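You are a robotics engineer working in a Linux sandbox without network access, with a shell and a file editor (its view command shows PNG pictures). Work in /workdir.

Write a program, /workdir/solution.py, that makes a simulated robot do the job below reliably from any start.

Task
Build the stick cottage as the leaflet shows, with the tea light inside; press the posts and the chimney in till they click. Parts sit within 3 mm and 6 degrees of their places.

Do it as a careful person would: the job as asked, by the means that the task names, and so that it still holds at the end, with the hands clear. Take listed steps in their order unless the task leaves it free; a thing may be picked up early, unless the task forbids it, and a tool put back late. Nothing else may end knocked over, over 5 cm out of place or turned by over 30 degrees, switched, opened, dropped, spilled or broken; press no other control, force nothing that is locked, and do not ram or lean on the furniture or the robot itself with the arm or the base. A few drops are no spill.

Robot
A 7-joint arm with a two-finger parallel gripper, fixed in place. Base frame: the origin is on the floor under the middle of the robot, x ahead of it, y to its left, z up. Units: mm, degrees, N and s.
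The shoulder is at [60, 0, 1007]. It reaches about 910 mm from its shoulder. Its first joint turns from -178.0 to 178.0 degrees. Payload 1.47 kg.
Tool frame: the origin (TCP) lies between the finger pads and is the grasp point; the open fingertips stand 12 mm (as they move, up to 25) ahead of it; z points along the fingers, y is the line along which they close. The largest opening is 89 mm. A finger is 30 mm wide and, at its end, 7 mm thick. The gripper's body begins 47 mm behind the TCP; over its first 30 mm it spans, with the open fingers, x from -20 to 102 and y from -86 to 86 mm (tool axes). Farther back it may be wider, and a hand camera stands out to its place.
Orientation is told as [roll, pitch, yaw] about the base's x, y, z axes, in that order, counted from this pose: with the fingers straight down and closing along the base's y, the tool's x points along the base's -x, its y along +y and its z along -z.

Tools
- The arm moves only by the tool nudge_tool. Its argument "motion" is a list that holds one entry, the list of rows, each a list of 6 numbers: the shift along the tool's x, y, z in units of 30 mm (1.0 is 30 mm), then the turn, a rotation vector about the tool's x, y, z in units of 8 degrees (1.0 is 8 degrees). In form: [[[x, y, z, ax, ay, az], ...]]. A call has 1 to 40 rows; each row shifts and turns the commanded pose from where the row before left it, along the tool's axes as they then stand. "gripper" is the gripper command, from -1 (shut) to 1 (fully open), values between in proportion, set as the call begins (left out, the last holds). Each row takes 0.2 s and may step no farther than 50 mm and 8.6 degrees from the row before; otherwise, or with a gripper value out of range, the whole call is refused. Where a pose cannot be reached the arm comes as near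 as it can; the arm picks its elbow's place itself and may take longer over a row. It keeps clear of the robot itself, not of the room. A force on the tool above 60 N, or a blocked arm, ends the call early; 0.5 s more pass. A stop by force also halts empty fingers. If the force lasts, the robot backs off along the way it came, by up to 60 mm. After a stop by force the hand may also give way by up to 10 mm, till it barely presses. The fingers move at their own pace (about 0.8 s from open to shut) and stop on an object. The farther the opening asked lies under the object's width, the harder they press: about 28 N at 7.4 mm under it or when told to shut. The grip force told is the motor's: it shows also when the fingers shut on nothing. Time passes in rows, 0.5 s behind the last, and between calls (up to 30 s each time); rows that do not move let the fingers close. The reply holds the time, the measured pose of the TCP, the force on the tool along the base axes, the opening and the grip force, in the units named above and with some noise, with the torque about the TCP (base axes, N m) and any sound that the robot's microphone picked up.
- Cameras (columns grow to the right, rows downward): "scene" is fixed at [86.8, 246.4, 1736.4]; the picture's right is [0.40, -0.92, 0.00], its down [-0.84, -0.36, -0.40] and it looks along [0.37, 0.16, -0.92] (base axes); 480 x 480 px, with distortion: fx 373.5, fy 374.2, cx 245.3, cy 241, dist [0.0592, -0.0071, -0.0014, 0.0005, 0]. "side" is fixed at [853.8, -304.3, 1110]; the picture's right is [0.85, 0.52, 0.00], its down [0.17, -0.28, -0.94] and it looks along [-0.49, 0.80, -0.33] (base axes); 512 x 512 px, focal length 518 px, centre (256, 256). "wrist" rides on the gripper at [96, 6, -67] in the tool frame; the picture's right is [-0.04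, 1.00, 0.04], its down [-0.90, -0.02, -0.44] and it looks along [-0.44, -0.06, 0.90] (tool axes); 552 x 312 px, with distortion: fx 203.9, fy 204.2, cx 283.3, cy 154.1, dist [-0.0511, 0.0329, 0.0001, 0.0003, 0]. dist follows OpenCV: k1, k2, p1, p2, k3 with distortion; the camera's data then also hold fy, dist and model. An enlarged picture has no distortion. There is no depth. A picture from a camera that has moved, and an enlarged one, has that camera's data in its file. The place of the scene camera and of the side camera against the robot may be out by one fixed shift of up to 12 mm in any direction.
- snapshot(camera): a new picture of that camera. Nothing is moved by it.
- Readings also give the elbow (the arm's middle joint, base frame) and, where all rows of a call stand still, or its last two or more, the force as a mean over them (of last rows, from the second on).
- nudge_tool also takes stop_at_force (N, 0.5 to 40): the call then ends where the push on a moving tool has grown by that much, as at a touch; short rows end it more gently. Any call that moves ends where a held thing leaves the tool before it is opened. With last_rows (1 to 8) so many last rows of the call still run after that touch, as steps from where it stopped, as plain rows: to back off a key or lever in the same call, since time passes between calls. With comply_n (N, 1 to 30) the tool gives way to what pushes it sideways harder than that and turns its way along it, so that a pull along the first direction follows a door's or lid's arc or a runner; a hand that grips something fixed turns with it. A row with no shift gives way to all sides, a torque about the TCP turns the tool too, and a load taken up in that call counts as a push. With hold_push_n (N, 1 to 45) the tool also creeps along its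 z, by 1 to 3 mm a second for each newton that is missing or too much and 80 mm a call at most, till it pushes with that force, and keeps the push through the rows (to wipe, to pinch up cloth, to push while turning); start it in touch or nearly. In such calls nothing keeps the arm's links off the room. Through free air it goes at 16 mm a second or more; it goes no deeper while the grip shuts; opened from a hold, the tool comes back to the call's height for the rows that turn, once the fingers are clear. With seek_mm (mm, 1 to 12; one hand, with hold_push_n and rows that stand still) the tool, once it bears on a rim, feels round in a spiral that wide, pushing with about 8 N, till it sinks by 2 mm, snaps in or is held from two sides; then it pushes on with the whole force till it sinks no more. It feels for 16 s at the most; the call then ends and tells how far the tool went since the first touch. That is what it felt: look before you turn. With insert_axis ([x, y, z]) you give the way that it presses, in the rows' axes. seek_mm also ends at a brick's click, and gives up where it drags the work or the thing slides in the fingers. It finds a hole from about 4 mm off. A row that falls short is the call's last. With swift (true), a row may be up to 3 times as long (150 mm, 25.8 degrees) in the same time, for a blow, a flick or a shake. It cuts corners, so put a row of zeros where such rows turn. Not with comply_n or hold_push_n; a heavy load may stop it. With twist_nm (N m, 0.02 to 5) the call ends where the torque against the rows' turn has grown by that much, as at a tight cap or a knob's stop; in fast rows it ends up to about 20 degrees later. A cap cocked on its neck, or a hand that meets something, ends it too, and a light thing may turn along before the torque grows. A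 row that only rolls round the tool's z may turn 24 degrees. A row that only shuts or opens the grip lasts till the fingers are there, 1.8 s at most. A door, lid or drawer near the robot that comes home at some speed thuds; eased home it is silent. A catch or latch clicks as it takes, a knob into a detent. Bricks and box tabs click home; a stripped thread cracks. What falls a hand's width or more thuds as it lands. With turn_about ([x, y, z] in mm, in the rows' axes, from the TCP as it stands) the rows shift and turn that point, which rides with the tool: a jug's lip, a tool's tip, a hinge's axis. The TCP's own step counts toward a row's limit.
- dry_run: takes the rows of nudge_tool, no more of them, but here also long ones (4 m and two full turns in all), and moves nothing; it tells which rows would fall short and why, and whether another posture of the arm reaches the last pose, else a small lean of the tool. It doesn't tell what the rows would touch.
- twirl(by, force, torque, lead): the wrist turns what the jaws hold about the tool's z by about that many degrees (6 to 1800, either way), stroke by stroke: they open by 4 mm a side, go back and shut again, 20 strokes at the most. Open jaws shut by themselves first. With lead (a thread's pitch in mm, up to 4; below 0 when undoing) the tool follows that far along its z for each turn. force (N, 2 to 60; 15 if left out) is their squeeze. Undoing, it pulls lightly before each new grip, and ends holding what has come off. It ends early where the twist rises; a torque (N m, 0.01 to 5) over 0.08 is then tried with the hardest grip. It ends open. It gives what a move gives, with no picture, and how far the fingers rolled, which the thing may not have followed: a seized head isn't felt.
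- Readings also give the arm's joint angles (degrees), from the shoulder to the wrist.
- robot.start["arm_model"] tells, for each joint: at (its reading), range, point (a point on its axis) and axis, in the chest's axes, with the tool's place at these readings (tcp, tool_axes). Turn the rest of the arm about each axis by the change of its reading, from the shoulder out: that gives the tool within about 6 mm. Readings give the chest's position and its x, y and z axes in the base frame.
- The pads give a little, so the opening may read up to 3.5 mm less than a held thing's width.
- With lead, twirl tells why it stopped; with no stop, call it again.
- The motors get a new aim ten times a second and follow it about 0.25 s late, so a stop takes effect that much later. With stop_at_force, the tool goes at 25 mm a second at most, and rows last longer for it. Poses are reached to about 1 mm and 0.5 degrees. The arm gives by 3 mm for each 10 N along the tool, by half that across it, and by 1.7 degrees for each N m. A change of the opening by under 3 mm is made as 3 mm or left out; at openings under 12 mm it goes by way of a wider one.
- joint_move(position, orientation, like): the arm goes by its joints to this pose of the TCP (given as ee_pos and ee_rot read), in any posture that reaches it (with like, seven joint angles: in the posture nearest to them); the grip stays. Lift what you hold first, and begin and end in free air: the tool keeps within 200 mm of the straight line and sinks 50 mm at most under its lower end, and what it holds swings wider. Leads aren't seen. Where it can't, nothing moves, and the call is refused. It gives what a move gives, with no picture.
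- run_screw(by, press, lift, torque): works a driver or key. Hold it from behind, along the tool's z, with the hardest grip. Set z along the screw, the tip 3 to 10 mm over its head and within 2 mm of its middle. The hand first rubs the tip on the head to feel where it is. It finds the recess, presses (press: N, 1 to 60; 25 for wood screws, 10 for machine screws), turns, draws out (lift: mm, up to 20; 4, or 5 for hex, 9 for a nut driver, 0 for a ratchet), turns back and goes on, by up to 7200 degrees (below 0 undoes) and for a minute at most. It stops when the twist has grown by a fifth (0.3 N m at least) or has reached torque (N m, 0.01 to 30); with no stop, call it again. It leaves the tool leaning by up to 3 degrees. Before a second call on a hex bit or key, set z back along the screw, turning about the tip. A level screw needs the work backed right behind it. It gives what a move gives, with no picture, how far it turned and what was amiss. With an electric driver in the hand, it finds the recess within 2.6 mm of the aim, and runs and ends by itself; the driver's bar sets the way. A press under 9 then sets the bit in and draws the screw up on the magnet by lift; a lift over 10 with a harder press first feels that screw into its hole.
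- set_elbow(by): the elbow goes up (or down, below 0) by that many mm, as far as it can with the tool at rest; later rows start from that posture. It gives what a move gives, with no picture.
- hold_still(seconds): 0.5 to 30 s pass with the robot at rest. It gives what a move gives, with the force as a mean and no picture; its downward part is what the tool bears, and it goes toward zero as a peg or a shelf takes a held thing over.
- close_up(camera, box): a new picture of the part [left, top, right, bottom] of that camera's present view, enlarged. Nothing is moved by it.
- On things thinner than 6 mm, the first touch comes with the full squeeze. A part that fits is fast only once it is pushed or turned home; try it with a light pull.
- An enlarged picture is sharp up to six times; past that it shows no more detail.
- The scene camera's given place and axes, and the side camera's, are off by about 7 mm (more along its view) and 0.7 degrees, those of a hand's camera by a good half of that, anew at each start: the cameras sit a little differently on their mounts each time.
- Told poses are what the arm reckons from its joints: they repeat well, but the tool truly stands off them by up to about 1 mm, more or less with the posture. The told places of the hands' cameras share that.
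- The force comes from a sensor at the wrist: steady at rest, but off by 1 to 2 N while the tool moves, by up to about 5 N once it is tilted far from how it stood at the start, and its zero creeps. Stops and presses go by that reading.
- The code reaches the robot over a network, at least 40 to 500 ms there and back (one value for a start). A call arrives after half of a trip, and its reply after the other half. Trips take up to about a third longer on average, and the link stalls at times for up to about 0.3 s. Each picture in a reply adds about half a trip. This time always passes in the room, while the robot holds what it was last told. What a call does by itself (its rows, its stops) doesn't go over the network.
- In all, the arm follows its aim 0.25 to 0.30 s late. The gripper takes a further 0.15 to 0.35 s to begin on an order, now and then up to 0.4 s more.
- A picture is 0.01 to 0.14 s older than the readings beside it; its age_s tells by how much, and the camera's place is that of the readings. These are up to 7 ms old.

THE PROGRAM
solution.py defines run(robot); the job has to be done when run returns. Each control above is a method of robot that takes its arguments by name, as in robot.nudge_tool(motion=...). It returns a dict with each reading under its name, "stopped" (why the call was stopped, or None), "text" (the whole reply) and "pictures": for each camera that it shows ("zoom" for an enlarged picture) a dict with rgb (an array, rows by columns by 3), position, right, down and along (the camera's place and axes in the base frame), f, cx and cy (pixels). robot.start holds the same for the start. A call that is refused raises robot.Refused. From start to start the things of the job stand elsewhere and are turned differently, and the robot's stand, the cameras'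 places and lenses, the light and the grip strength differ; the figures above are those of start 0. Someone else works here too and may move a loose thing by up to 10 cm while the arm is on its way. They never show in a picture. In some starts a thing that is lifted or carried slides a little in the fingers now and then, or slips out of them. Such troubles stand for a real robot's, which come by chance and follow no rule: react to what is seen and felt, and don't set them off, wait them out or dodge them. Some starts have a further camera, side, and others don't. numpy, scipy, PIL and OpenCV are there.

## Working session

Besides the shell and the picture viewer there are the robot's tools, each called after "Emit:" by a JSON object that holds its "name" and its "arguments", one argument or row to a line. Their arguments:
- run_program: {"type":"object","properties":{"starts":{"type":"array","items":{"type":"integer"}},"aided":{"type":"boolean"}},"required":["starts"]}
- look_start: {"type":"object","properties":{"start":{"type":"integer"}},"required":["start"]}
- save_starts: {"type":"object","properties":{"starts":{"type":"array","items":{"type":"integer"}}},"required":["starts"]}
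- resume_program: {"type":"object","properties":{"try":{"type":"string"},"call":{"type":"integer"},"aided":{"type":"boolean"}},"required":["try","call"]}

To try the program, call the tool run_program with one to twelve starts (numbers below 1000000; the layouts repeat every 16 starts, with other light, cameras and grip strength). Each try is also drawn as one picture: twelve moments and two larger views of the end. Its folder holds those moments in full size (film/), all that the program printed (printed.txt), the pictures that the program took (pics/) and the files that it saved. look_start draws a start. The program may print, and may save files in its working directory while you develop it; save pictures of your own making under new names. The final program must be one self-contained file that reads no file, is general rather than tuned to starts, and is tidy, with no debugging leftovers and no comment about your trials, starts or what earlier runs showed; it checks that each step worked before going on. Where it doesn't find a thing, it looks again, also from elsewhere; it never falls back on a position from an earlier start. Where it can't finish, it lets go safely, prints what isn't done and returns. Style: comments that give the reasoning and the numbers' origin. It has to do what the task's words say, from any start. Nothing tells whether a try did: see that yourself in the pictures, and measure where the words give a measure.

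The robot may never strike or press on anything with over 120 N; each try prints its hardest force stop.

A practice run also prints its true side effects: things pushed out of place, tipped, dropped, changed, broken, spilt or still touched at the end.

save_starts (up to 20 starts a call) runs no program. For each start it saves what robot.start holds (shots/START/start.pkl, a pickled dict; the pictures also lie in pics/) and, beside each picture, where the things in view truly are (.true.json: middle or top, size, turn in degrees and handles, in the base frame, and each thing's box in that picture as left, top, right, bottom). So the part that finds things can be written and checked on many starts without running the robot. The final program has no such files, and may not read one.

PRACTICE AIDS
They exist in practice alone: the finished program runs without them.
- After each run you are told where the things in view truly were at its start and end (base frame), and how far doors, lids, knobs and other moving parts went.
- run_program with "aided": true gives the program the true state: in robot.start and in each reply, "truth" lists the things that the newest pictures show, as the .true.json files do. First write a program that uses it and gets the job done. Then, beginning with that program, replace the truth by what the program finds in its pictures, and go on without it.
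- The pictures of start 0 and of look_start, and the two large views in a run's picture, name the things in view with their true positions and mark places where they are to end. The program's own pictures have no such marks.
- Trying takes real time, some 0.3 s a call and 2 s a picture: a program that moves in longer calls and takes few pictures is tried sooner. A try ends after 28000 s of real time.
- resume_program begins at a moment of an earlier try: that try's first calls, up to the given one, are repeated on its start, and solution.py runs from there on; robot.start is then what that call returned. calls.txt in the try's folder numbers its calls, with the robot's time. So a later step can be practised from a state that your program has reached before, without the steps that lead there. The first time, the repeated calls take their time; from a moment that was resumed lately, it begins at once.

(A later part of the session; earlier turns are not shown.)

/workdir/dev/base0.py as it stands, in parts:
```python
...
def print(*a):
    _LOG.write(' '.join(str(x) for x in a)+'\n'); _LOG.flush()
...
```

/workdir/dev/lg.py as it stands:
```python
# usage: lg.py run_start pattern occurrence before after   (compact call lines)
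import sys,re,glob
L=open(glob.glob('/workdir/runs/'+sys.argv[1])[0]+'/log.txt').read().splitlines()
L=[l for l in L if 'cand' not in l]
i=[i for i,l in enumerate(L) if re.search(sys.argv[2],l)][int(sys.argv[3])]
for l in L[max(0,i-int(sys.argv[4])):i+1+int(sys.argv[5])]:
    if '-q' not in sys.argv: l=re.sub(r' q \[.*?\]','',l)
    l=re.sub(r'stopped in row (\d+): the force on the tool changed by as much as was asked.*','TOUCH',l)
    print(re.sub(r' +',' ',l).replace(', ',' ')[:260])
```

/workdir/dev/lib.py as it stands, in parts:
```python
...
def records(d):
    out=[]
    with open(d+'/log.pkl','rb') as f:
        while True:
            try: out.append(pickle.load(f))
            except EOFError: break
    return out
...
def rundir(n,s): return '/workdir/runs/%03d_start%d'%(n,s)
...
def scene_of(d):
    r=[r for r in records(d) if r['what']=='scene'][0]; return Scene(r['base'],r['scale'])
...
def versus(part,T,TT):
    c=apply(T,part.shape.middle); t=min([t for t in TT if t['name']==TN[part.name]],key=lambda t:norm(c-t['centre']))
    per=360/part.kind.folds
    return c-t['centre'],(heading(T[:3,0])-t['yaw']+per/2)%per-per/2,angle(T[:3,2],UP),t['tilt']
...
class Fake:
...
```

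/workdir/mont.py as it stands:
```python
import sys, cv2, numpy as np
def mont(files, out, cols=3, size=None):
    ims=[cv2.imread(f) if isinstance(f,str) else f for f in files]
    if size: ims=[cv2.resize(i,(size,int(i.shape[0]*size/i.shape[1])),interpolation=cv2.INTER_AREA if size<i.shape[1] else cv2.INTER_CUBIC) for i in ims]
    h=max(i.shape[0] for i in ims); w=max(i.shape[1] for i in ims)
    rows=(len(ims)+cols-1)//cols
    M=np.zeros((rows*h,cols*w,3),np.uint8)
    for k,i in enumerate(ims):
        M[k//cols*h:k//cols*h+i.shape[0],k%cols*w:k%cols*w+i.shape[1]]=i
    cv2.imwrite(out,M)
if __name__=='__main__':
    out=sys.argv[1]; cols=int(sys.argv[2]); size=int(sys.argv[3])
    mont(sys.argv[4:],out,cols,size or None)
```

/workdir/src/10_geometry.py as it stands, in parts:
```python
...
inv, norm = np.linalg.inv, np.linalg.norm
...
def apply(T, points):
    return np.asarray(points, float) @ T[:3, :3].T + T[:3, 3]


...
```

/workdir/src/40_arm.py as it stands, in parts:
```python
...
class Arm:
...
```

```bash
cd /workdir && export OMP_NUM_THREADS=1 OPENBLAS_NUM_THREADS=1; cat >> dev/lib.py <<'E'
def state(d,k=-1):
    R=records(d); r=[r for r in R if r['what']=='plan'][k]; sc=scene_of(d); sc.base.pose=r['base']
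    for p,T,s in zip(sc.parts,r['poses'],r['seated']): p.pose=T; p.seated=s
    return Arm(Fake(d)),sc,sc.parts[r['index']],r['goal']
def holds_of(d):
    R=records(d); P=[r for r in R if r['what']=='pic']
    return [(r,P[r['at']-1]) for r in R if r['what']=='hold']
E
cat > /tmp/a.py <<'E'
import sys; sys.path.insert(0,'/workdir/dev')
from lib import *
for s in (0,4,5,6,8,9,11,14,15):
    d=rundir(11,s); sc=scene_of(d); arm=Arm(Fake(d)); out=[]
    for r,p in holds_of(d):
        part=sc.parts[r['index']]; e,y,tl,tt=versus(part,p['tool']@r['H'],p['truth']); e=-e@p['tool'][:3,:3]
        if norm(e)>1.8 or abs(tl-tt)>1.5: out.append('%s#%d %s t%.0f/%d'%(part.name[:3],p['n'],e.round(1),tl,tt))
    print(s,'shoulder in kit',apply(inv(sc.kit),arm.shoulder).round(),'s%.3f'%sc.scale,' '.join(' '.join(out).split())[:700])
for n,s in ((10,1),(8,2),(10,3),(11,7),(10,10),(10,12),(11,13)):
    d=rundir(n,s); sc=scene_of(d); print(s,apply(inv(sc.kit),Arm(Fake(d)).shoulder).round(),end=' ')
E
python3 /tmp/a.py; echo; python3 dev/lg.py 011_start0 "didn't close" 0 16 0 | cut -c1-130
```

```text
0 shoulder in kit [  14. -590.  269.] s0.953 tea#119 [ 1.1 -0.4 -2.2] t0/1 tea#120 [ 1.5 -0.4 -2.4] t0/1 tea#122 [ 1.8 0.1 -2.9] t0/1 tea#123 [ 1.9 0.1 -3.3] t0/1 tea#125 [ 1.4 0. -3.4] t0/1 tea#126 [ 2.5 0. -3.8] t0/1
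4 shoulder in kit [  36. -608.  275.] s0.940 tea#92 [ 1.4 -0.5 -2.4] t0/1
5 shoulder in kit [  -1. -586.  272.] s0.964 tea#92 [ 1.8 0.2 -2.3] t0/1 tea#94 [ 2.7 -0.1 -1.5] t0/1 tea#95 [ 2.7 -0.5 -2.2] t0/1 pla#101 [ 2.7 0.3 -1. ] t0/0 pla#102 [ 2.4 0.3 -1. ] t0/0 doo#126 [ 1.9 0.2 -0.3] t0/0 fen#157 [-0.3 -0.1 0.1] t0/2 fen#167 [ 2.5 0.5 -1.2] t0/1 fen#168 [ 2.4 0.3 -0.9] t0/1
6 shoulder in kit [  22. -586.  277.] s0.956 pos#63 [-1.5 -0.3 1.4] t0/0
8 shoulder in kit [  43. -514.  263.] s0.949 tea#92 [ 0.7 0.5 -2.2] t0/1 chi#133 [-0.1 1.1 -0.5] t0/3 chi#134 [ 0. 0.9 -0. ] t0/2
9 shoulder in kit [  44. -592.  274.] s0.938 tea#113 [ 0.6 0.7 -1.7] t0/1 pla#123 [ 1.4 -0.9 -0.3] t1/4 pla#124 [ 2.1 0.1 -0.6] t0/4 pla#126 [ 1.9 -0.9 -0.5] t0/4 pla#127 [ 2.1 -0.8 -0.3] t0/4 pla#129 [ 2.7 -0.9 -0.1] t0/4 pla#130 [ 3.6 -1. 0. ] t0/5 pla#132 [ 3.9 -0.7 0.1] t0/4 pla#133 [ 4.1 -0.4 0.2] t0/5 pla#135 [ 4.3 -1.8 0.2] t0/5 pla#136 [ 4.1 -1.6 -0.6] t0/5
11 shoulder in kit [  26. -598.  268.] s0.944 tea#95 [ 0.8 0.4 -2.1] t0/1 tea#96 [ 0.6 -0.1 -2.5] t0/1
14 shoulder in kit [  53. -445.  261.] s0.965 
15 shoulder in kit [ -86. -601.  264.] s0.936 
1 [  -5. -506.  266.] 2 [  82. -451.  263.] 3 [ -42. -494.  272.] 7 [ -97. -471.  266.] 10 [ -47. -466.  262.] 12 [ 103. -455.  263.] 13 [ -72. -441.  270.] 
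 shown 0.90
sits [-0.14 -0.28 -0.88] 0.35
STEP window panel
PLAN window panel True 40.62 slant 21.39 0.02 askew 24.00 short 0 w 2.29
 .382 t678/807 [191.6 752.0 870.4] [21.4 0.3 -11.9] F [-0.5 0.8 0.4] w 19.80 
 pic 144
confirm [-0.18 -0.17 0.04 -0.72 0.15 0.37] 0.80
 shown 1.00
 .384 t680/809 [192.6 757.4 855.9] [20.7 0.5 -10.9] F [-0.6 0.2 -0.1] w 19.80 
 .385 t682/811 [195.4 771.5 819.3] [20.8 0.4 -10.9] F [-0.6 -0.1 1. ] w 19.80 
 pic 145
confirm [ 0.35 0.02 -0.22 -0.24 0.14 0.01] 0.79
 shown 0.99
 shown 0.98
 .387 t685/814 [194.6 768.9 819.2] [19.7 0.0 -10.9] F [-1.1 -4. 1.9] w 7.00 
 .388 t688/818 [195.2 768.7 819.3] [19.8 0.1 -11.1] F [-0.8 -0.8 1.2] w 19.80 
MISHAP the fingers didn't close on the window panel
```

```bash
cd /workdir && python3 dev/lg.py 011_start2 "was blocked" 0 6 0 -q | cut -c1-230; python3 dev/lg.py 011_start14 "found no way" 0 5 0 -q | cut -c1-260; python3 dev/lg.py 011_start5 "come free" 0 14 22 | grep -v 'pic\|shown' | cut -c1-120; python3 dev/lg.py 011_start9 "PLAN plain" 0 0 12 | grep -v 'pic\|shown' | cut -c1-120; python3 dev/lg.py 011_start5 "PLAN fence" 0 0 70 | grep '^hold\|^host\|^lowe\|PLAN\|confirm'; grep -h 'dry:' runs/011*/log.txt | cut -c1-170 | sed 's/[0-9.]\+/N/g' | sort | uniq -c | sort -rn | head
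```

```text
 pic 12
 .39 t54/51 [314.0 485.6 913.8] [-0.1 0.2 -117.5] F [0.2 0.2 0.4] w 0.00 q [-62 -37 110 101 37 68 -24] 
 .40 t55/52 [313.9 484.8 793.1] [-0.2 -0.1 -117.9] F [0.1 0.3 0.2] w 0.00 q [-67 -46 121 106 48 56 -30] 
 .41 t58/55 [313.8 484.7 781.9] [-0.2 -0.1 -117.9] F [-0.2 0.6 0.7] w 0.00 q [-68 -47 122 106 49 55 -31] TOUCH
 .42 t59/56 [313.6 484.4 913.0] [0.2 0.2 -117.4] F [-0.2 0.4 -0.1] w 0.00 q [-62 -36 111 102 36 67 -24] 
calibration [-0.84 1.42 1.74 -0.01 -0. 0.22 1.44 0.91 3.34 0.27 -0.27 -0.3 -0.01] scale 0.9445 mad 0.06
 .44 t65/62 [-58.1 604.3 983.6] [-0.4 -3.5 -25.1] F [-1.6 0.5 -0.2] w 88.80 q [-67 -32 164 70 5 80 -56] stopped in row 21: the arm was blocked (arm near the robot's body); the commanded pose is now the measured one {'stops so far'
 shown 0.99
 .214 t259/401 [52.8 372.7 773.4] [-0.3 15.5 -97.1] F [ 0.6 -0.1 0.2] w 15.60 q [82 2 4 160 -25 1 28] 
 .215 t261/404 [53.0 372.6 803.2] [-0.3 15.5 -97.1] F [0.7 0.2 0.1] w 15.60 q [84 -5 6 161 -7 8 15] 
 dry: would fall short: row 27 28 32 33 (row 27: the arm would meet the robot's body; short by 2.0 mm and 5.0 degrees; no clear posture reaches the last pose from here; it does with the tool turned by [-
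 .217 t264/409 [46.2 516.3 1077.6] [-0.1 15.5 -96.9] F [0.5 0. 0. ] w 15.60 q [86 -5 5 109 -2 60 9] 
MISHAP it found no way there; nothing moved
 .299 t481/637 [458.4 653.0 815.9] [9.1 15.0 -57.3] F [0. 0. 0.1] w 19.90 
confirm [ 0.03 -0.03 -0.02 0.06 0.03 -0.01] 0.75
 .301 t484/641 [456.5 652.1 815.9] [8.3 15.0 -57.0] F [-1.5 -0.7 0.8] w 4.80 
 .302 t486/643 [454.9 651.4 816.1] [7.7 15.2 -57.0] F [-3.1 -1.4 0.8] w 4.80 TOUCH
 .303 t488/646 [457.7 652.6 816.0] [9.3 14.9 -57.1] F [-0.8 -0.3 0.3] w 19.90 
 .305 t490/648 [450.5 648.4 870.4] [9.3 14.9 -57.1] F [-0.1 0. 0. ] w 19.90 
confirm [-4.14 -3.02 -0.56 -2.87 4.04 2.02] 0.69
MISHAP the window panel doesn't come free
PLAN window panel True 21.56 slant 30.23 30.02 askew 0.00 short 0 w 2.31
 .308 t495/652 [459.0 645.2 868.5] [2.8 30.3 -55.5] F [-0.2 -0.1 0.1] w 19.90 
confirm [-0.08 0.28 -0. -0.14 0.14 0.08] 0.68
 .310 t496/654 [459.5 645.6 851.5] [2.7 30.3 -55.5] F [ 0. 0.1 -0.1] w 19.90 
 .311 t499/656 [460.9 646.8 813.5] [2.5 29.9 -55.6] F [-0.1 0.3 0.3] w 19.90 
confirm [-0.05 -0.39 0.05 -0.05 0.11 0.01] 0.74
 .313 t502/659 [460.9 646.8 813.5] [2.5 29.9 -55.7] F [0. 0.2 0.2] w 4.00 
 .314 t506/665 [460.8 646.8 900.8] [2.5 29.9 -55.6] F [0. 0.1 0. ] w 4.00 
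 .316 t511/669 [551.7 385.1 933.0] [0.2 29.9 -147.2] F [ 0. -0. 0.] w 4.00 
hold [-0.04 -0.11 -0.03 0.04 0.12 -0.29] 0.75
 .318 t514/674 [551.3 384.6 918.7] [-0.3 30.1 -147.9] F [-0.1 0. 0. ] w 4.00 
hold [ 0.18 -0.04 0.12 -0.04 -0.09 0.09] 0.74
PLAN plain wall True 7.81 slant 15.24 14.99 askew 3.00 short 0 w 2.25
 .303 t431/579 [403.6 640.2 869.2] [-4.0 -14.4 133.7] F [0.2 0.6 0.2] w 20.80 
confirm [-0.17 0.27 -0.05 -0.53 0.47 0.18] 0.83
 .305 t432/581 [404.7 641.4 853.4] [-3.1 -15.0 133.4] F [-0.4 -0.1 -0.4] w 20.80 
 .306 t435/583 [407.1 642.9 814.2] [-3.3 -14.6 133.5] F [0.4 0.5 0.1] w 20.80 
confirm [-0.29 0.23 -0.06 -0.12 -0.03 0.01] 0.88
 .308 t437/586 [406.0 642.3 814.3] [-2.7 -14.5 133.7] F [-0.7 -1.5 0.7] w 1.90 
 .309 t442/591 [406.7 642.4 901.8] [-3.3 -14.6 133.5] F [-0.1 0.2 0.4] w 1.90 
PLAN fence True 33.58 slant 30.25 29.98 askew 0.00 short 0 w 3.86
confirm [-0.54 -0.78 0.04 -0.17 0.39 -0.2 ] 0.77
confirm [-0.07 -0. 0. 0.02 0.05 0.11] 0.78
hold [ 0.04 0.08 -0.01 -0.32 0. -0.03] 0.63
hold [ 0. 0.14 -0.05 0.2 0.04 -0.08] 0.64
host [ 0.41 0.11 -0.01 0. -0. 0.02] 0.87
lowered [ 0.41 0.12 11.09 0.01 -0.03 -0.24]
hold [ 0.11 -0.3 0.15 0.18 -0.12 -0.5 ] 0.60
hold [-0.11 -0.38 -0.05 0.13 0.01 -0.11] 0.57
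host [-0.15 0.19 -0.01 0. -0. -0.01] 0.88
lowered [ 0.48 0.86 10.87 -0.68 0.12 -0.5 ]
hold [ 0.07 -0.01 0. 0.42 -0.04 -0.25] 0.51
hold [-0.17 -0.31 -0.1 0.3 0.07 0.1 ] 0.63
host [ 0.01 -0.4 -0.01 0. -0. -0.01] 0.88
lowered [ 1.08 -0.93 -0.07 0.25 0.19 0.03]
confirm [ 0.24 0.16 -0.17 0.58 -0.12 -0.33] 0.81
PLAN fence True 34.98 slant 44.97 45.02 askew 0.00 short 0 w 3.86
      1    dry: would fall short: row N, N, N, N, N, N, N (row N: the arm would meet the robot's body; short by N mm and N degrees; another posture of the arm reaches
      1    dry: would fall short: row N, N, N, N, N, N (row N: the arm would meet the robot's body; short by N mm and N degrees; no clear posture reaches the last pose
      1    dry: would fall short: row N, N, N, N (row N: the arm would meet the robot's body; short by N mm and N degrees; no clear posture reaches the last pose from he
      1    dry: would fall short: row N, N, N (row N: the arm would meet the robot's body; short by N mm and N degrees; no clear posture reaches the last pose from here; 
      1    dry: would fall short: row N, N, N (row N: the arm would meet the robot's body; short by N mm and N degrees; another posture of the arm reaches the last pose)
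      1    dry: would fall short: row N (row N: the arm would meet the robot's body; short by N mm and N degrees; no clear posture reaches the last pose from here; it does 
```

```bash
cd /workdir && wc -l src/*.py && cat src/10_geometry.py src/15_debug.py src/20_models.py src/25_kinds.py
```

```text
  149 src/10_geometry.py
   31 src/15_debug.py
  132 src/20_models.py
   51 src/25_kinds.py
  207 src/30_vision.py
  212 src/40_arm.py
  231 src/50_scene.py
  124 src/60_setup.py
  137 src/70_finding.py
  167 src/75_planning.py
  275 src/80_builder.py
   45 src/90_run.py
 1761 total
import itertools
from dataclasses import dataclass
from functools import cached_property, lru_cache

import cv2
import numpy as np
from scipy.optimize import least_squares
from scipy.spatial import ConvexHull, cKDTree
from scipy.spatial.transform import Rotation

# ----------------------------------------------------------------------------
# Geometry. Poses are 4 x 4 matrices; lengths are in mm, angles in degrees.
# ----------------------------------------------------------------------------

EX, EY, UP = np.eye(3)
inv, norm = np.linalg.inv, np.linalg.norm


def unit(v):
    v = np.asarray(v, float)
    return v / np.maximum(norm(v, axis=-1, keepdims=True), 1e-12)


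def pose(position=(0, 0, 0), axes=np.eye(3)):
    T = np.eye(4)
    T[:3, :3], T[:3, 3] = axes, position
    return T


def shift(x, y, z):
    return pose((x, y, z))


def turn(x, y, z):
    """The pure rotation with this rotation vector."""
    return pose(axes=cv2.Rodrigues(np.radians([float(x), y, z]))[0])


def rotvec(T):
    return Rotation.from_matrix(T[:3, :3]).as_rotvec(degrees=True)


def apply(T, points):
    return np.asarray(points, float) @ T[:3, :3].T + T[:3, 3]


def nudged(T, step):
    """T shifted by step[:3] and turned about its origin by step[3:], both in the outer axes."""
    return pose(T[:3, 3] + step[:3], (turn(*step[3:]) @ T)[:3, :3])


def offset(A, B):
    """The step for which nudged(A, step) is B."""
    return np.r_[B[:3, 3] - A[:3, 3], rotvec(B[:3, :3] @ A[:3, :3].T)]


def gap(A, B):
    """Distance and angle between two poses."""
    step = offset(A, B)
    return norm(step[:3]), norm(step[3:])


def angle(a, b):
    return np.degrees(np.arccos(np.clip(unit(a) @ unit(b), -1, 1)))


def heading(v):
    return np.degrees(np.arctan2(v[1], v[0]))


def raised(T, height):
    return shift(0, 0, height) @ T


def box(x, y, z):
    """A box's corners. Each argument is a (low, high) span or a half size."""
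    return np.array(list(itertools.product(*[(-a, a) if np.isscalar(a) else a for a in (x, y, z)])), float)


def lathe(*rings, sides=24):
    """Corners of a round body about z from (radius, height) pairs."""
    a = np.arange(sides) * 2 * np.pi / sides
    return np.vstack([np.c_[r * np.cos(a), r * np.sin(a), np.full(sides, float(z))] for r, z in rings])


def oblong(x, y, z):
    """A level rectangle, anticlockwise, from its half sizes and height."""
    return np.array([[-x, -y, z], [x, -y, z], [x, y, z], [-x, y, z]], float)


class Shape:
    """A rigid thing: convex solids (colour, corners) and the rims of its dark holes and grooves
    (colour around the hole, corners running anticlockwise as seen from outside)."""

    def __init__(self, solids, rims=(), scale=1.0):
        self.solids = [np.asarray(corners, float) * scale for _, corners in solids]
        self.colours = np.array([colour for colour, _ in solids])
        self.corners = np.vstack(self.solids)
        self.hull = self.corners[ConvexHull(self.corners).vertices]
        self.low, self.high = self.corners.min(0), self.corners.max(0)
        self.middle = (self.low + self.high) / 2
        self.radius = norm(self.corners - self.middle, axis=1).max()
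        planes, edges, self.triangles = [], [], []
        for colour, corners in zip(self.colours, self.solids):
            hull = ConvexHull(corners)
            faces, face = np.unique(hull.equations.round(4) + 0.0, axis=0, return_inverse=True)
            planes.append(faces)
            self.triangles.extend(corners[hull.simplices])
            for i, k in itertools.product(range(len(face)), range(3)):
                j = hull.neighbors[i, k]
                if i < j and face[i] != face[j]:
                    a, b = corners[np.delete(hull.simplices[i], k)]
                    edges.append((a, b, faces[face[i], :3], faces[face[j], :3], colour, False))
        for colour, rim in rims:
            rim = rim * scale
            normal = unit(np.cross(rim[1] - rim[0], rim[2] - rim[1]))
            for a, b in zip(rim, np.roll(rim, -1, 0)):
                edges.append((a, b, normal, unit(np.cross(normal, b - a)), colour, True))
        self.planes = np.vstack(planes)
        self.first_plane = np.cumsum([0] + [len(p) for p in planes[:-1]])
        self.edges = [np.array(column) for column in zip(*edges)]

    def depth(self, points):
        """How far the points lie outside (negative: inside); a lower bound near corners."""
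        heights = points @ self.planes[:, :3].T + self.planes[:, 3]
        return np.maximum.reduceat(heights, self.first_plane, axis=1).min(1)

    def cast(self, eye, rays):
        """Distance to the first hit of each ray (inf for none) and the colour there."""
        rate = rays @ self.planes[:, :3].T
        rate[np.abs(rate) < 1e-9] = 1e-9
        t = -(self.planes[:, :3] @ eye + self.planes[:, 3]) / rate
        enter = np.maximum.reduceat(np.where(rate < 0, t, 0), self.first_plane, axis=1)
        leave = np.minimum.reduceat(np.where(rate > 0, t, np.inf), self.first_plane, axis=1)
        enter[enter >= leave] = np.inf
        return enter.min(1), self.colours[enter.argmin(1)]

    @cached_property
    def skin(self):
        """Points some 4 mm apart all over the surface, for clearance checks."""
        points = [self.corners]
        for a, b, c in self.triangles:
            n = int(max(norm(b - a), norm(c - a), norm(c - b)) / 3) + 1
            i, j = np.triu_indices(n + 1)
            points.append(a + np.outer(i / n, b - a) + np.outer(1 - j / n, c - a))
        points = np.vstack(points)
        return np.vstack([points[np.unique(np.floor(points / 4), axis=0, return_index=True)[1]], self.hull])


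import time, pickle, traceback
np.set_printoptions(suppress=True, linewidth=250, precision=2)
_LOG = None
_N = [0, time.time()]
def note(*a):
    if _LOG is None:
        if globals().get('VERBOSE'): print(*a)
    else:
        _LOG.write(' '.join(('%.2f' % x) if isinstance(x, float) else str(x) for x in a) + '\n'); _LOG.flush()
_USUAL = {'stopped','text','time_s','ee_pos','ee_rot','wrist_force','ft_torque','width','gripper_force','joint angles','elbow',"joints allow a turn about the tool's z of",'chest position','chest axes','truth','pictures','mean force','arm_model'}
def note_reply(arm, r):
    note('      .%d t%.0f/%.0f' % (getattr(arm.robot,'n',0), r['time_s'], time.time() - _N[1]), r['ee_pos'], r['ee_rot'], 'F', arm.force.round(1), 'w', r['width'], 'q', [int(v) for v in r['joint angles']], (r['stopped'] or '')[:150], {k: v for k, v in r.items() if k not in _USUAL and not k.startswith('stopped')} or '')
def note_picture(arm, r):
    p = dict(r['pictures']['zoom'])
    if _LOG is not None:
        p['rgb'] = cv2.imencode('.jpg', np.ascontiguousarray(p['rgb']), [1, 97, cv2.IMWRITE_JPEG_SAMPLING_FACTOR, cv2.IMWRITE_JPEG_SAMPLING_FACTOR_444])[1]
        keep('pic', n=_N[0], pic=p, tool=arm.tool, w=arm.opening, C=arm.correction, B=arm.balance, truth=r.get('truth'))
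        note('      pic', _N[0]); _N[0] += 1
def keep(what, **k):
    if _LOG is not None:
        with open('log.pkl', 'ab') as f: pickle.dump(dict(k, what=what, at=_N[0]), f)
class Counted:
    def __init__(s, r):
        global _LOG
        _LOG = open('log.txt', 'w')
        s._r = r; s.n = 0; s.start = r.start; s.Refused = r.Refused
    def __getattr__(s, k):
        s.n += 1
        return getattr(s._r, k)


# ----------------------------------------------------------------------------
# The kit and the hand. Sizes were measured on enlarged pictures and hold for a
# baseboard of 190 x 220; the whole kit is scaled by the baseboard that is seen.
# ----------------------------------------------------------------------------

SOCKETS = [(-60, 88), (60, 88), (-60, -32), (60, -32)]
RECESS = (0, 28)
SLOTS = [(-52, -92), (52, -92)]


def baseboard_shape(scale):
    """Origin: the middle of the top; y runs from the garden path to the back."""
    rims = [oblong(5.3, 5.3, 0) + (*at, 0) for at in SOCKETS] + [oblong(30.6, 2.6, 0) + (*at, 0) for at in SLOTS]
    rims.append(lathe((19, 0)) + (*RECESS, 0))
    return Shape([("green", box(95, 110, (-12, 0))), ("wood", box(95, 110, (-16, -12))),
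                  ("wood", box(13, (-110, -37), (-1, 0.1)))], [("green", rim) for rim in rims], scale)


def holders_shape(scale):
    """The holders on the grey kit board (880 x 320 x 9). Origin: the middle of the board's top."""
    wood = [box(6, span, (0, 20)) + (x + end, y, 0) for x in (-350, -200) for y in (0, 110)
            for end in (-48, 48) for span in ((-9.6, -1.6), (1.6, 9.6))]
    wood += [box(12, 12, (0, 12)) + (x, -115, 0) for x in (-346, -284, -222, -160)]
    wood += [box(36, 9, (0, 10)) + (365, y, 0) for y in (-90, 10)]
    wood += [box(5, 30, (0, 6)) + (x, 20, 0) for x in (-100.5, 100.5)]
    wood += [box(30, 5, (0, 6)) + (0, y, 0) for y in (-95.5, 135.5)]
    wood.append(lathe((10, 0), (10, 12), sides=12) + (245, -105, 0))
    return Shape([("wood", corners) for corners in wood], scale=scale)


def post_shape(scale):
    """Origin: the shoulder above the tenon. A groove runs up each side and opens out at the top."""
    solids = [("wood", box(8, 8, (0, 78))),
              ("wood", np.vstack([oblong(3.8, 3.8, -11), box(5, 5, (-8.6, 0))])),
              ("wood", lathe((2.6, 78), (1.8, 89), (0.9, 93), sides=10))]
    prong = np.vstack([box((1.5, 8), (1.5, 8), (78, 78)), box((3.8, 8), (3.8, 8), (84, 84))])
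    groove = np.array([[8, -1.5, 1], [8, 1.5, 1], [8, 1.5, 76], [8, -1.5, 76]])
    quarters = [turn(0, 0, a) for a in (0, 90, 180, 270)]
    return Shape(solids + [("wood", apply(Q, prong)) for Q in quarters],
                 [("wood", apply(Q, groove)) for Q in quarters], scale)


def slab(profile, thickness):
    """An (x, z) profile given a thickness along y."""
    return np.array([(x, y, z) for x, z in profile for y in (-thickness / 2, thickness / 2)], float)


def arc(x, z, radius, start, points=7):
    return [(x + radius * np.cos(a), z + radius * np.sin(a)) for a in np.radians(np.linspace(0, 180, points) + start)]


def stick(row):
    """A round-ended craft stick, 113.2 x 13.2 x 2.4, lying along x in that row of a stack."""
    z = 13.2 * (row + 0.5)
    return slab(arc(50, z, 6.6, -90) + arc(-50, z, 6.6, 90), 2.4)


def panel_shape(colour, scale):
    """Origin: the middle of the lower edge. Six round-ended sticks and two battens; both faces are alike."""
    solids = [(colour, stick(row)) for row in range(6)]
    solids += [(colour, box((x - 3, x + 3), 2.6, (0, 76))) for x in (-36, 36)]
    if colour == "yellow":
        solids.append(("brown", slab([(-15, 0), (15, 0)] + arc(0, 42, 15, 0), 6)))
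    if colour == "teal":
        solids.append(("white", box(18.7, 2.2, (20.5, 58))))
    return Shape(solids, scale=scale)


def roof_shape(scale):
    """Origin: the middle of the underside; the ridge runs along y."""
    solids = [("wood", box(76, 70, (0, 3))), ("yellow", slab([(-75, 3), (75, 3), (0, 55.5)], 108)),
              ("brown", box(7, 56, (52, 71)))]
    slope = shift(76, 0, 3) @ turn(0, -55, 0) @ shift(1.1, 0, 0) @ turn(0, 0, 90)
    solids += [("red", apply(slope, stick(row)) * (side, 1, 1)) for row in range(7) for side in (-1, 1)]
    rims = [("wood", lathe((3, 3), sides=12) + (x, y, 0)) for x in (-60, 60) for y in (-60, 60)]
    return Shape(solids, rims + [("brown", lathe((3.3, 71), sides=12))], scale)


def chimney_shape(scale):
    """Origin: the shoulder above the peg."""
    return Shape([("orange", lathe((8, 0), (8, 22))), ("orange", lathe((9.8, 21), (9.8, 25))),
                  ("wood", lathe((1.5, -9), (3, -6), (3, 0), sides=12))], scale=scale)


def light_shape(scale):
    """Origin: the middle of the underside."""
    return Shape([("white", lathe((17, 0), (18, 1), (18, 19), (17, 20))),
                  ("wood", lathe((2.5, 20), (4.5, 26), (0.7, 37), sides=12))], scale=scale)


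def fence_shape(scale):
    """Origin: the middle of the lower edge. Four pickets on a bevelled foot, and a rail."""
    solids = [("white", np.vstack([oblong(29, 1, 0), box(30, 2, (2.5, 15))])), ("white", box(30, 2, (29.5, 33.5)))]
    solids += [("white", slab([(x - 5, 14), (x + 5, 14)] + arc(x, 42, 5, 0), 2.4)) for x in (-24, -8, 8, 24)]
    return Shape(solids, scale=scale)


def fingertip(opening):
    """How far the fingertips stand ahead of the TCP: they swing on links of 55 mm."""
    return np.sqrt(55 ** 2 - (opening / 2 - 9) ** 2) - 30


def finger_boxes(opening):
    """Pad, its backing, its joint and two steps of the outer link, for both fingers (tool frame)."""
    y, tip = opening / 2, fingertip(opening)
    one = [box(15.5, (y, y + 6.5), (tip - 40, tip)), box(8, (y + 6, y + 13.5), (tip - 45, tip - 8)),
           box(15, (y + 3, y + 17), (tip - 75, tip - 39)), box(9, (y + 13, y + 27), (tip - 75, tip - 44)),
           box(9, (y + 25, y + 51 - y / 5), (min(-75, tip - 105), tip - 54))]
    return one + [corners * (1, -1, 1) for corners in one]


# The rest of the hand: the housing (two steps), the block on its back, the camera, its stalk (two steps), the wrist.
HAND_BODY = [box(28, 51, (-85, -47)), box(37, 51, (-150, -85)), box((-56, -30), 18, (-122, -77)),
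             box((70, 112), 19, (-104, -61)), box((35, 62), 7, (-130, -100)), box((60, 85), 7, (-115, -85)),
             box(45, 52, (-290, -150))]


@lru_cache(maxsize=32)
def finger_shape(opening):
    return Shape([("black", corners) for corners in finger_boxes(opening)])


@lru_cache(maxsize=32)
def hand_boxes(opening):
    """Middles and half sizes of the hand's boxes, and points along their edges (tool frame)."""
    boxes = np.array(finger_boxes(opening) + HAND_BODY)
    middles, halves = boxes.mean(1), np.ptp(boxes, axis=1) / 2
    grid = np.array(list(itertools.product((-1, -0.5, 0, 0.5, 1), repeat=3)))
    edges = grid[np.sum(np.abs(grid) == 1, axis=1) >= 2]
    return middles, halves, (middles[:, None] + halves[:, None] * edges).reshape(-1, 3)


# ----------------------------------------------------------------------------
# How each kind of part can lie, be held and go in.
# ----------------------------------------------------------------------------


@dataclass
class Grip:
    """A way to hold a part. The hand may come from any side round the closing axis."""
    anchor: tuple     # the point that should lie between the pads
    axis: np.ndarray  # the fingers close along this
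    width: float
    bite: float       # how far the fingertips should pass the anchor
    least: float      # how far within a pad's edges the anchor has to lie at least
    cost: float = 0.0
    askew: int = 0    # a thin part turns to the pads as they close, from this many degrees off


@dataclass
class Kind:
    colour: str       # the paint by which it is spotted
    folds: int        # it looks the same at so many turns about its z
    rests: list       # how else than upright it can lie on a level top
    steady: list      # the ways in which it may be put down there
    holders: list     # its places in the kit board's holders
    grips: list
    entry: float      # how far it goes into its seat
    clicks: bool = False

    @cached_property
    def spins(self):
        return [turn(0, 0, 360 * i / self.folds) for i in range(self.folds)]


ROUND = 24
UPRIGHT, ON_SIDE, ON_HEAD = np.eye(4), turn(90, 0, 0), turn(180, 0, 0)
POST = Kind("wood", 4, [ON_SIDE], [ON_SIDE], [(x, -115, 13) for x in (-160, -222, -284, -346)],
            [Grip((0, 0, 70), EY, 16, 14, 2)], 11, clicks=True)
LIGHT = Kind("white", ROUND, [ON_SIDE, turn(136, 0, 0)], [UPRIGHT, ON_SIDE], [], [Grip((0, 0, 16), EY, 36, 6, 1)], 8)
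ROOF = Kind("red", 2, [ON_SIDE, turn(0, 135, 0)], [UPRIGHT], [], [Grip((0, 0, 64), EX, 14, 5, 1)], 9)
CHIMNEY = Kind("orange", ROUND, [turn(85, 0, 0), ON_HEAD], [turn(85, 0, 0)], [],
               [Grip((0, 0, 21), EY, 19, 12, 2)], 9, clicks=True)
FENCE = Kind("white", 2, [ON_SIDE], [ON_SIDE], [(365, y, 0) for y in (-90, 10)],
             [Grip((0, 0, 33), EY, 4, 8, 2, askew=12), Grip((0, 0, 32), EX, 60, 8, 0.5, cost=30)], 12)


def panel_kind(colour):
    # Between the battens and over the window and door, the faces are flat.
    return Kind(colour, 2, [ON_SIDE], [], [(x, y, 0) for x in (-200, -350) for y in (0, 110)],
                [Grip((0, 0, 71), EY, 2.4, 10, 4, askew=24)], 84)
```

```bash
cd /workdir && cat src/30_vision.py
```

```text
# ----------------------------------------------------------------------------
# Pictures, and fitting shapes to the edges in them.
# ----------------------------------------------------------------------------

# Hue (degrees) and saturation spans of the kit's paints, generous for changes of light.
PAINTS = {"green": (85, 160, 0.25, 1.1), "teal": (168, 203, 0.35, 1.1), "pink": (310, 346, 0.35, 1.1),
          "red": (348, 373, 0.55, 1.1), "orange": (12, 35, 0.62, 1.1), "yellow": (38, 60, 0.6, 1.1),
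          "wood": (24, 50, 0.22, 0.64), "brown": (10, 35, 0.42, 0.76)}


def ramp(x, zero, one):
    return np.clip((x - zero) / (one - zero), 0, 1)


class View:
    """An enlarged picture (free of distortion) with its camera's place."""

    def __init__(self, picture, correction=np.eye(4), balance=1.0, hand=()):
        rgb = np.minimum(np.asarray(picture["rgb"]) * balance, 255 * np.min(balance))   # burnt-out white stays white
        self.rgb = cv2.GaussianBlur(np.float32(rgb), (0, 0), 0.7)
        axes = np.array([picture["right"], picture["down"], picture["along"]], float).T
        self.told = pose(picture["position"], Rotation.from_matrix(axes).as_matrix())
        self.camera = self.told @ correction
        self.f = picture["f"]
        self.centre = np.array([picture["cx"], picture["cy"]]) - 0.5   # told from the first pixel's corner
        self.size = np.array(self.rgb.shape[1::-1])
        self.hand = list(hand)   # (shape, pose) of what rides on the arm and may hide things
        self.masks = {}

    @property
    def eye(self):
        return self.camera[:3, 3]

    def project(self, points):
        local = (points - self.eye) @ self.camera[:3, :3]
        return self.f * local[..., :2] / np.maximum(local[..., 2:], 1) + self.centre

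    def rays(self, pixels):
        flat = (np.atleast_2d(pixels) - self.centre) / self.f
        return unit(np.c_[flat, np.ones(len(flat))] @ self.camera[:3, :3].T)

    def on_level(self, pixels, z):
        rays = self.rays(pixels)
        return self.eye + rays * (z - self.eye[2]) / np.minimum(rays[:, 2:], -1e-3)

    def holds(self, pixels, margin=0):
        return np.all((pixels >= margin) & (pixels <= self.size - 1 - margin), axis=-1)

    def grain(self, point):
        """The size of a pixel at that point, in mm."""
        return norm(point - self.eye) / self.f

    def silhouette(self, solids):
        image = np.zeros(self.rgb.shape[:2], np.uint8)
        for corners in solids:
            if np.min((corners - self.eye) @ self.camera[:3, 2]) > 5:
                cv2.fillConvexPoly(image, cv2.convexHull(self.project(corners).round().astype(np.int32)), 1)
        return image > 0

    def mask(self, colour):
        """How much each pixel looks like that paint, from 0 to 1."""
        if colour not in self.masks:
            hue, sat, value = cv2.split(cv2.cvtColor(self.rgb, cv2.COLOR_RGB2HSV))
            if colour == "black":
                like = ramp(value, 85, 60)
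            elif colour == "white":
                blue = (self.rgb[..., 2] - self.rgb[..., 0]) / (value + 1)   # 0.1 on the grey kit board
                like = ramp(sat, 0.2, 0.1) * ramp(blue, 0.075, 0.045) * ramp(value, 50, 70)
            else:
                low, high, pale, deep = PAINTS[colour]
                away = np.abs((hue - (low + high) / 2 + 180) % 360 - 180) - (high - low) / 2
                like = (ramp(away, 3, -3) * ramp(sat, pale - 0.05, pale + 0.05)
                        * ramp(sat, deep + 0.05, deep - 0.05) * ramp(value, 12, 28))
            self.masks[colour] = like.astype(np.float32)
        return self.masks[colour]


def sample(image, pixels):
    """Interpolated values at a 2-D array of pixel positions."""
    pieces = np.array_split(np.float32(pixels), len(pixels) // 30000 + 1)   # remap takes 32767 rows at most
    return np.concatenate([cv2.remap(image, p, None, cv2.INTER_LINEAR, borderMode=cv2.BORDER_REPLICATE) for p in pieces])


def first_hits(things, eye, points):
    """Along the sight lines to the points: distance, colour and index of the first thing met."""
    rays = unit(points - eye)
    nearest, colour, which = np.full(len(rays), np.inf), np.full(len(rays), "", "U8"), np.full(len(rays), -1)
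    for i, (shape, T) in enumerate(things):
        near = np.flatnonzero(norm(np.cross(rays, apply(T, shape.middle) - eye), axis=1) <= shape.radius)
        if len(near):
            t, c = shape.cast(apply(inv(T), eye), rays[near] @ T[:3, :3])
            won = t < nearest[near]
            nearest[near[won]], colour[near[won]], which[near[won]] = t[won], c[won], i
    return nearest, colour, which


@dataclass
class Outline:
    """Points on a shape's edges that show in a view."""
    points: np.ndarray    # in the shape's frame
    normals: np.ndarray   # in the picture, pointing off the material
    colours: np.ndarray
    rims: np.ndarray


def outline(view, shape, T, others=(), spacing=5):
    """Where the shape should show against another colour, and its holes' rims."""
    a, b, n1, n2, colours, rims = shape.edges
    eye = apply(inv(T), view.eye)
    facing1, facing2 = (np.sum(n * unit(eye - a), axis=1) for n in (n1, n2))
    shown = np.flatnonzero(np.where(rims, facing1 > 0.25, facing1 * facing2 < 0))
    lengths = np.minimum(norm(view.project(apply(T, a[shown])) - view.project(apply(T, b[shown])), axis=1), 2000)
    ends = np.cumsum(lengths)
    marks = np.arange(spacing / 2, ends[-1], spacing)
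    k = np.searchsorted(ends, marks)
    e = shown[k]
    local = b[e] + (a[e] - b[e]) * ((ends[k] - marks) / lengths[k])[:, None]
    inside = view.holds(view.project(apply(T, local)), 3)
    local, e = local[inside], e[inside]
    out = unit(np.cross(b[e] - a[e], local - eye))
    out *= np.sign(np.sum(out * np.where(rims[e, None], n2[e], n1[e] + n2[e]), axis=1))[:, None]
    points, out = apply(T, local), out @ T[:3, :3].T
    distance = norm(points - view.eye, axis=1)
    aside = out * (1.5 * distance / view.f)[:, None]   # a pixel and a half
    things = [(shape, T), *others, *view.hand]
    _, within, owner = first_hits(things, view.eye, points - aside / 2)
    reach, beyond, _ = first_hits(things, view.eye, points + aside)
    clear = first_hits(things, view.eye, points + aside / 30)[0] > distance - 0.5
    keep = clear & (owner == 0) & (within == colours[e]) & (rims[e] | (beyond != colours[e])) & (reach > distance - 6)
    normals = unit((out @ view.camera[:3, :3])[:, :2])
    return Outline(local[keep], normals[keep], colours[e][keep], rims[e][keep])


def find_edges(view, line, T, reach):
    """For each outline point the likeliest edge within reach (pixels) across it, and how good it is."""
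    start = view.project(apply(T, line.points))
    steps = np.arange(-np.ceil(reach) - 2, np.ceil(reach) + 2.1, 0.5)
    probes = start[:, None] + steps[:, None] * line.normals[:, None]
    rgb = sample(view.rgb, probes)
    change = np.gradient(rgb, 0.5, axis=1)
    slope = np.where(line.rims[:, None], np.maximum(-change[..., 1], 0) * 1.5, norm(change, axis=2))
    like = np.zeros(slope.shape)
    for colour in set(line.colours):
        rows = line.colours == colour
        like[rows] = sample(view.mask(colour), probes[rows])
    mid, before, after = slope[:, 4:-4], slope[:, 3:-5], slope[:, 5:-3]
    contrast = mid / (rgb[:, 4:-4].max(2) + 30)
    # The paint has to show just inside the edge and, except at a rim, to end there.
    paint = np.maximum(like[:, :-8], like[:, 2:-6]) * (1 - np.where(line.rims, 0, 0.75)[:, None] * like[:, 8:])
    quality = ((mid >= before) & (mid > after)) * ramp(contrast, 0.015, 0.07) * (0.1 + 0.9 * paint)
    best = (quality * (1 + contrast) * (1 - 0.5 * (steps[4:-4] / np.ceil(reach)) ** 2)).argmax(1)
    rows = np.arange(len(best))
    m, lo, hi = mid[rows, best], before[rows, best], after[rows, best]
    along = steps[4:-4][best] + np.clip(0.25 * (hi - lo) / np.maximum(2 * m - lo - hi, 1e-6), -0.25, 0.25)
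    return start + along[:, None] * line.normals, quality[rows, best]


def belied(view, shape, T, others):
    """Whether the view should show the shape at that pose and doesn't."""
    line = outline(view, shape, T, others)
    if len(line.points) < 20:
        return False
    quality = find_edges(view, line, T, max(2.5, 1 / view.grain(apply(T, shape.middle))))[1]
    note('   shown', float(np.mean(quality > 0.3)))  #DBG
    return np.mean(quality > 0.3) < 0.3


def fit(shape, T, views, others=(), slack=(5, 5, 5, 5, 5, 5), reaches=(4, 2, 1, 0.6), prior=None, axes=np.eye(3)):
    """Move the shape until its outline lies on the edges in all views.

    slack is how far, along and about the given axes, the pose may be expected to lie from the prior
    (the first guess by default) and reaches are the search distances in mm, round by round. Gives
    the pose and the share of the outline that has a fitting edge within 0.4 mm or a pixel."""
    prior = T if prior is None else prior
    springs = np.kron(np.eye(2), axes) / slack
    stiffness = springs @ springs.T
    share = 0.0
    for reach in reaches:
        seen = []
        for view in views:
            grain = view.grain(apply(T, shape.middle))
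            line = outline(view, shape, T, others, spacing=max(3, shape.radius / grain / 35))
            if len(line.points) > 5:
                seen.append((view, line, grain, *find_edges(view, line, T, max(2.5, reach / grain))))
        if not seen:
            return T, 0.0
        for softness in (0.6, 0.4, 0.25, 0.25):
            normal, push = stiffness.copy(), -stiffness @ offset(prior, T)
            good = total = 0
            for view, line, grain, found, quality in seen:
                points = apply(T, line.points)
                pixels = view.project(points)
                miss = np.sum((found - pixels) * line.normals, axis=1) * grain
                depth = (points - view.eye) @ view.camera[:3, 2]
                pull = np.c_[line.normals * view.f, -np.sum(line.normals * (pixels - view.centre), axis=1)]
                pull = pull * (grain / depth)[:, None] @ view.camera[:3, :3].T
                J = np.c_[pull, np.radians(np.cross(points - T[:3, 3], pull))]
                # Neighbouring points err alike, so each counts as if it were good to 0.7 mm only.
                weight = quality / (1 + (miss / max(softness * reach, 0.5 * grain)) ** 2) ** 2 / 0.7 ** 2
                normal += J.T @ (J * weight[:, None])
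                push += J.T @ (weight * miss)
                good += np.sum(np.minimum(2 * quality, 1) * (np.abs(miss) < max(0.4, grain)))
                total += len(miss)
            T, share = nudged(T, np.linalg.solve(normal, push)), good / (total + 15)
    return T, share
```

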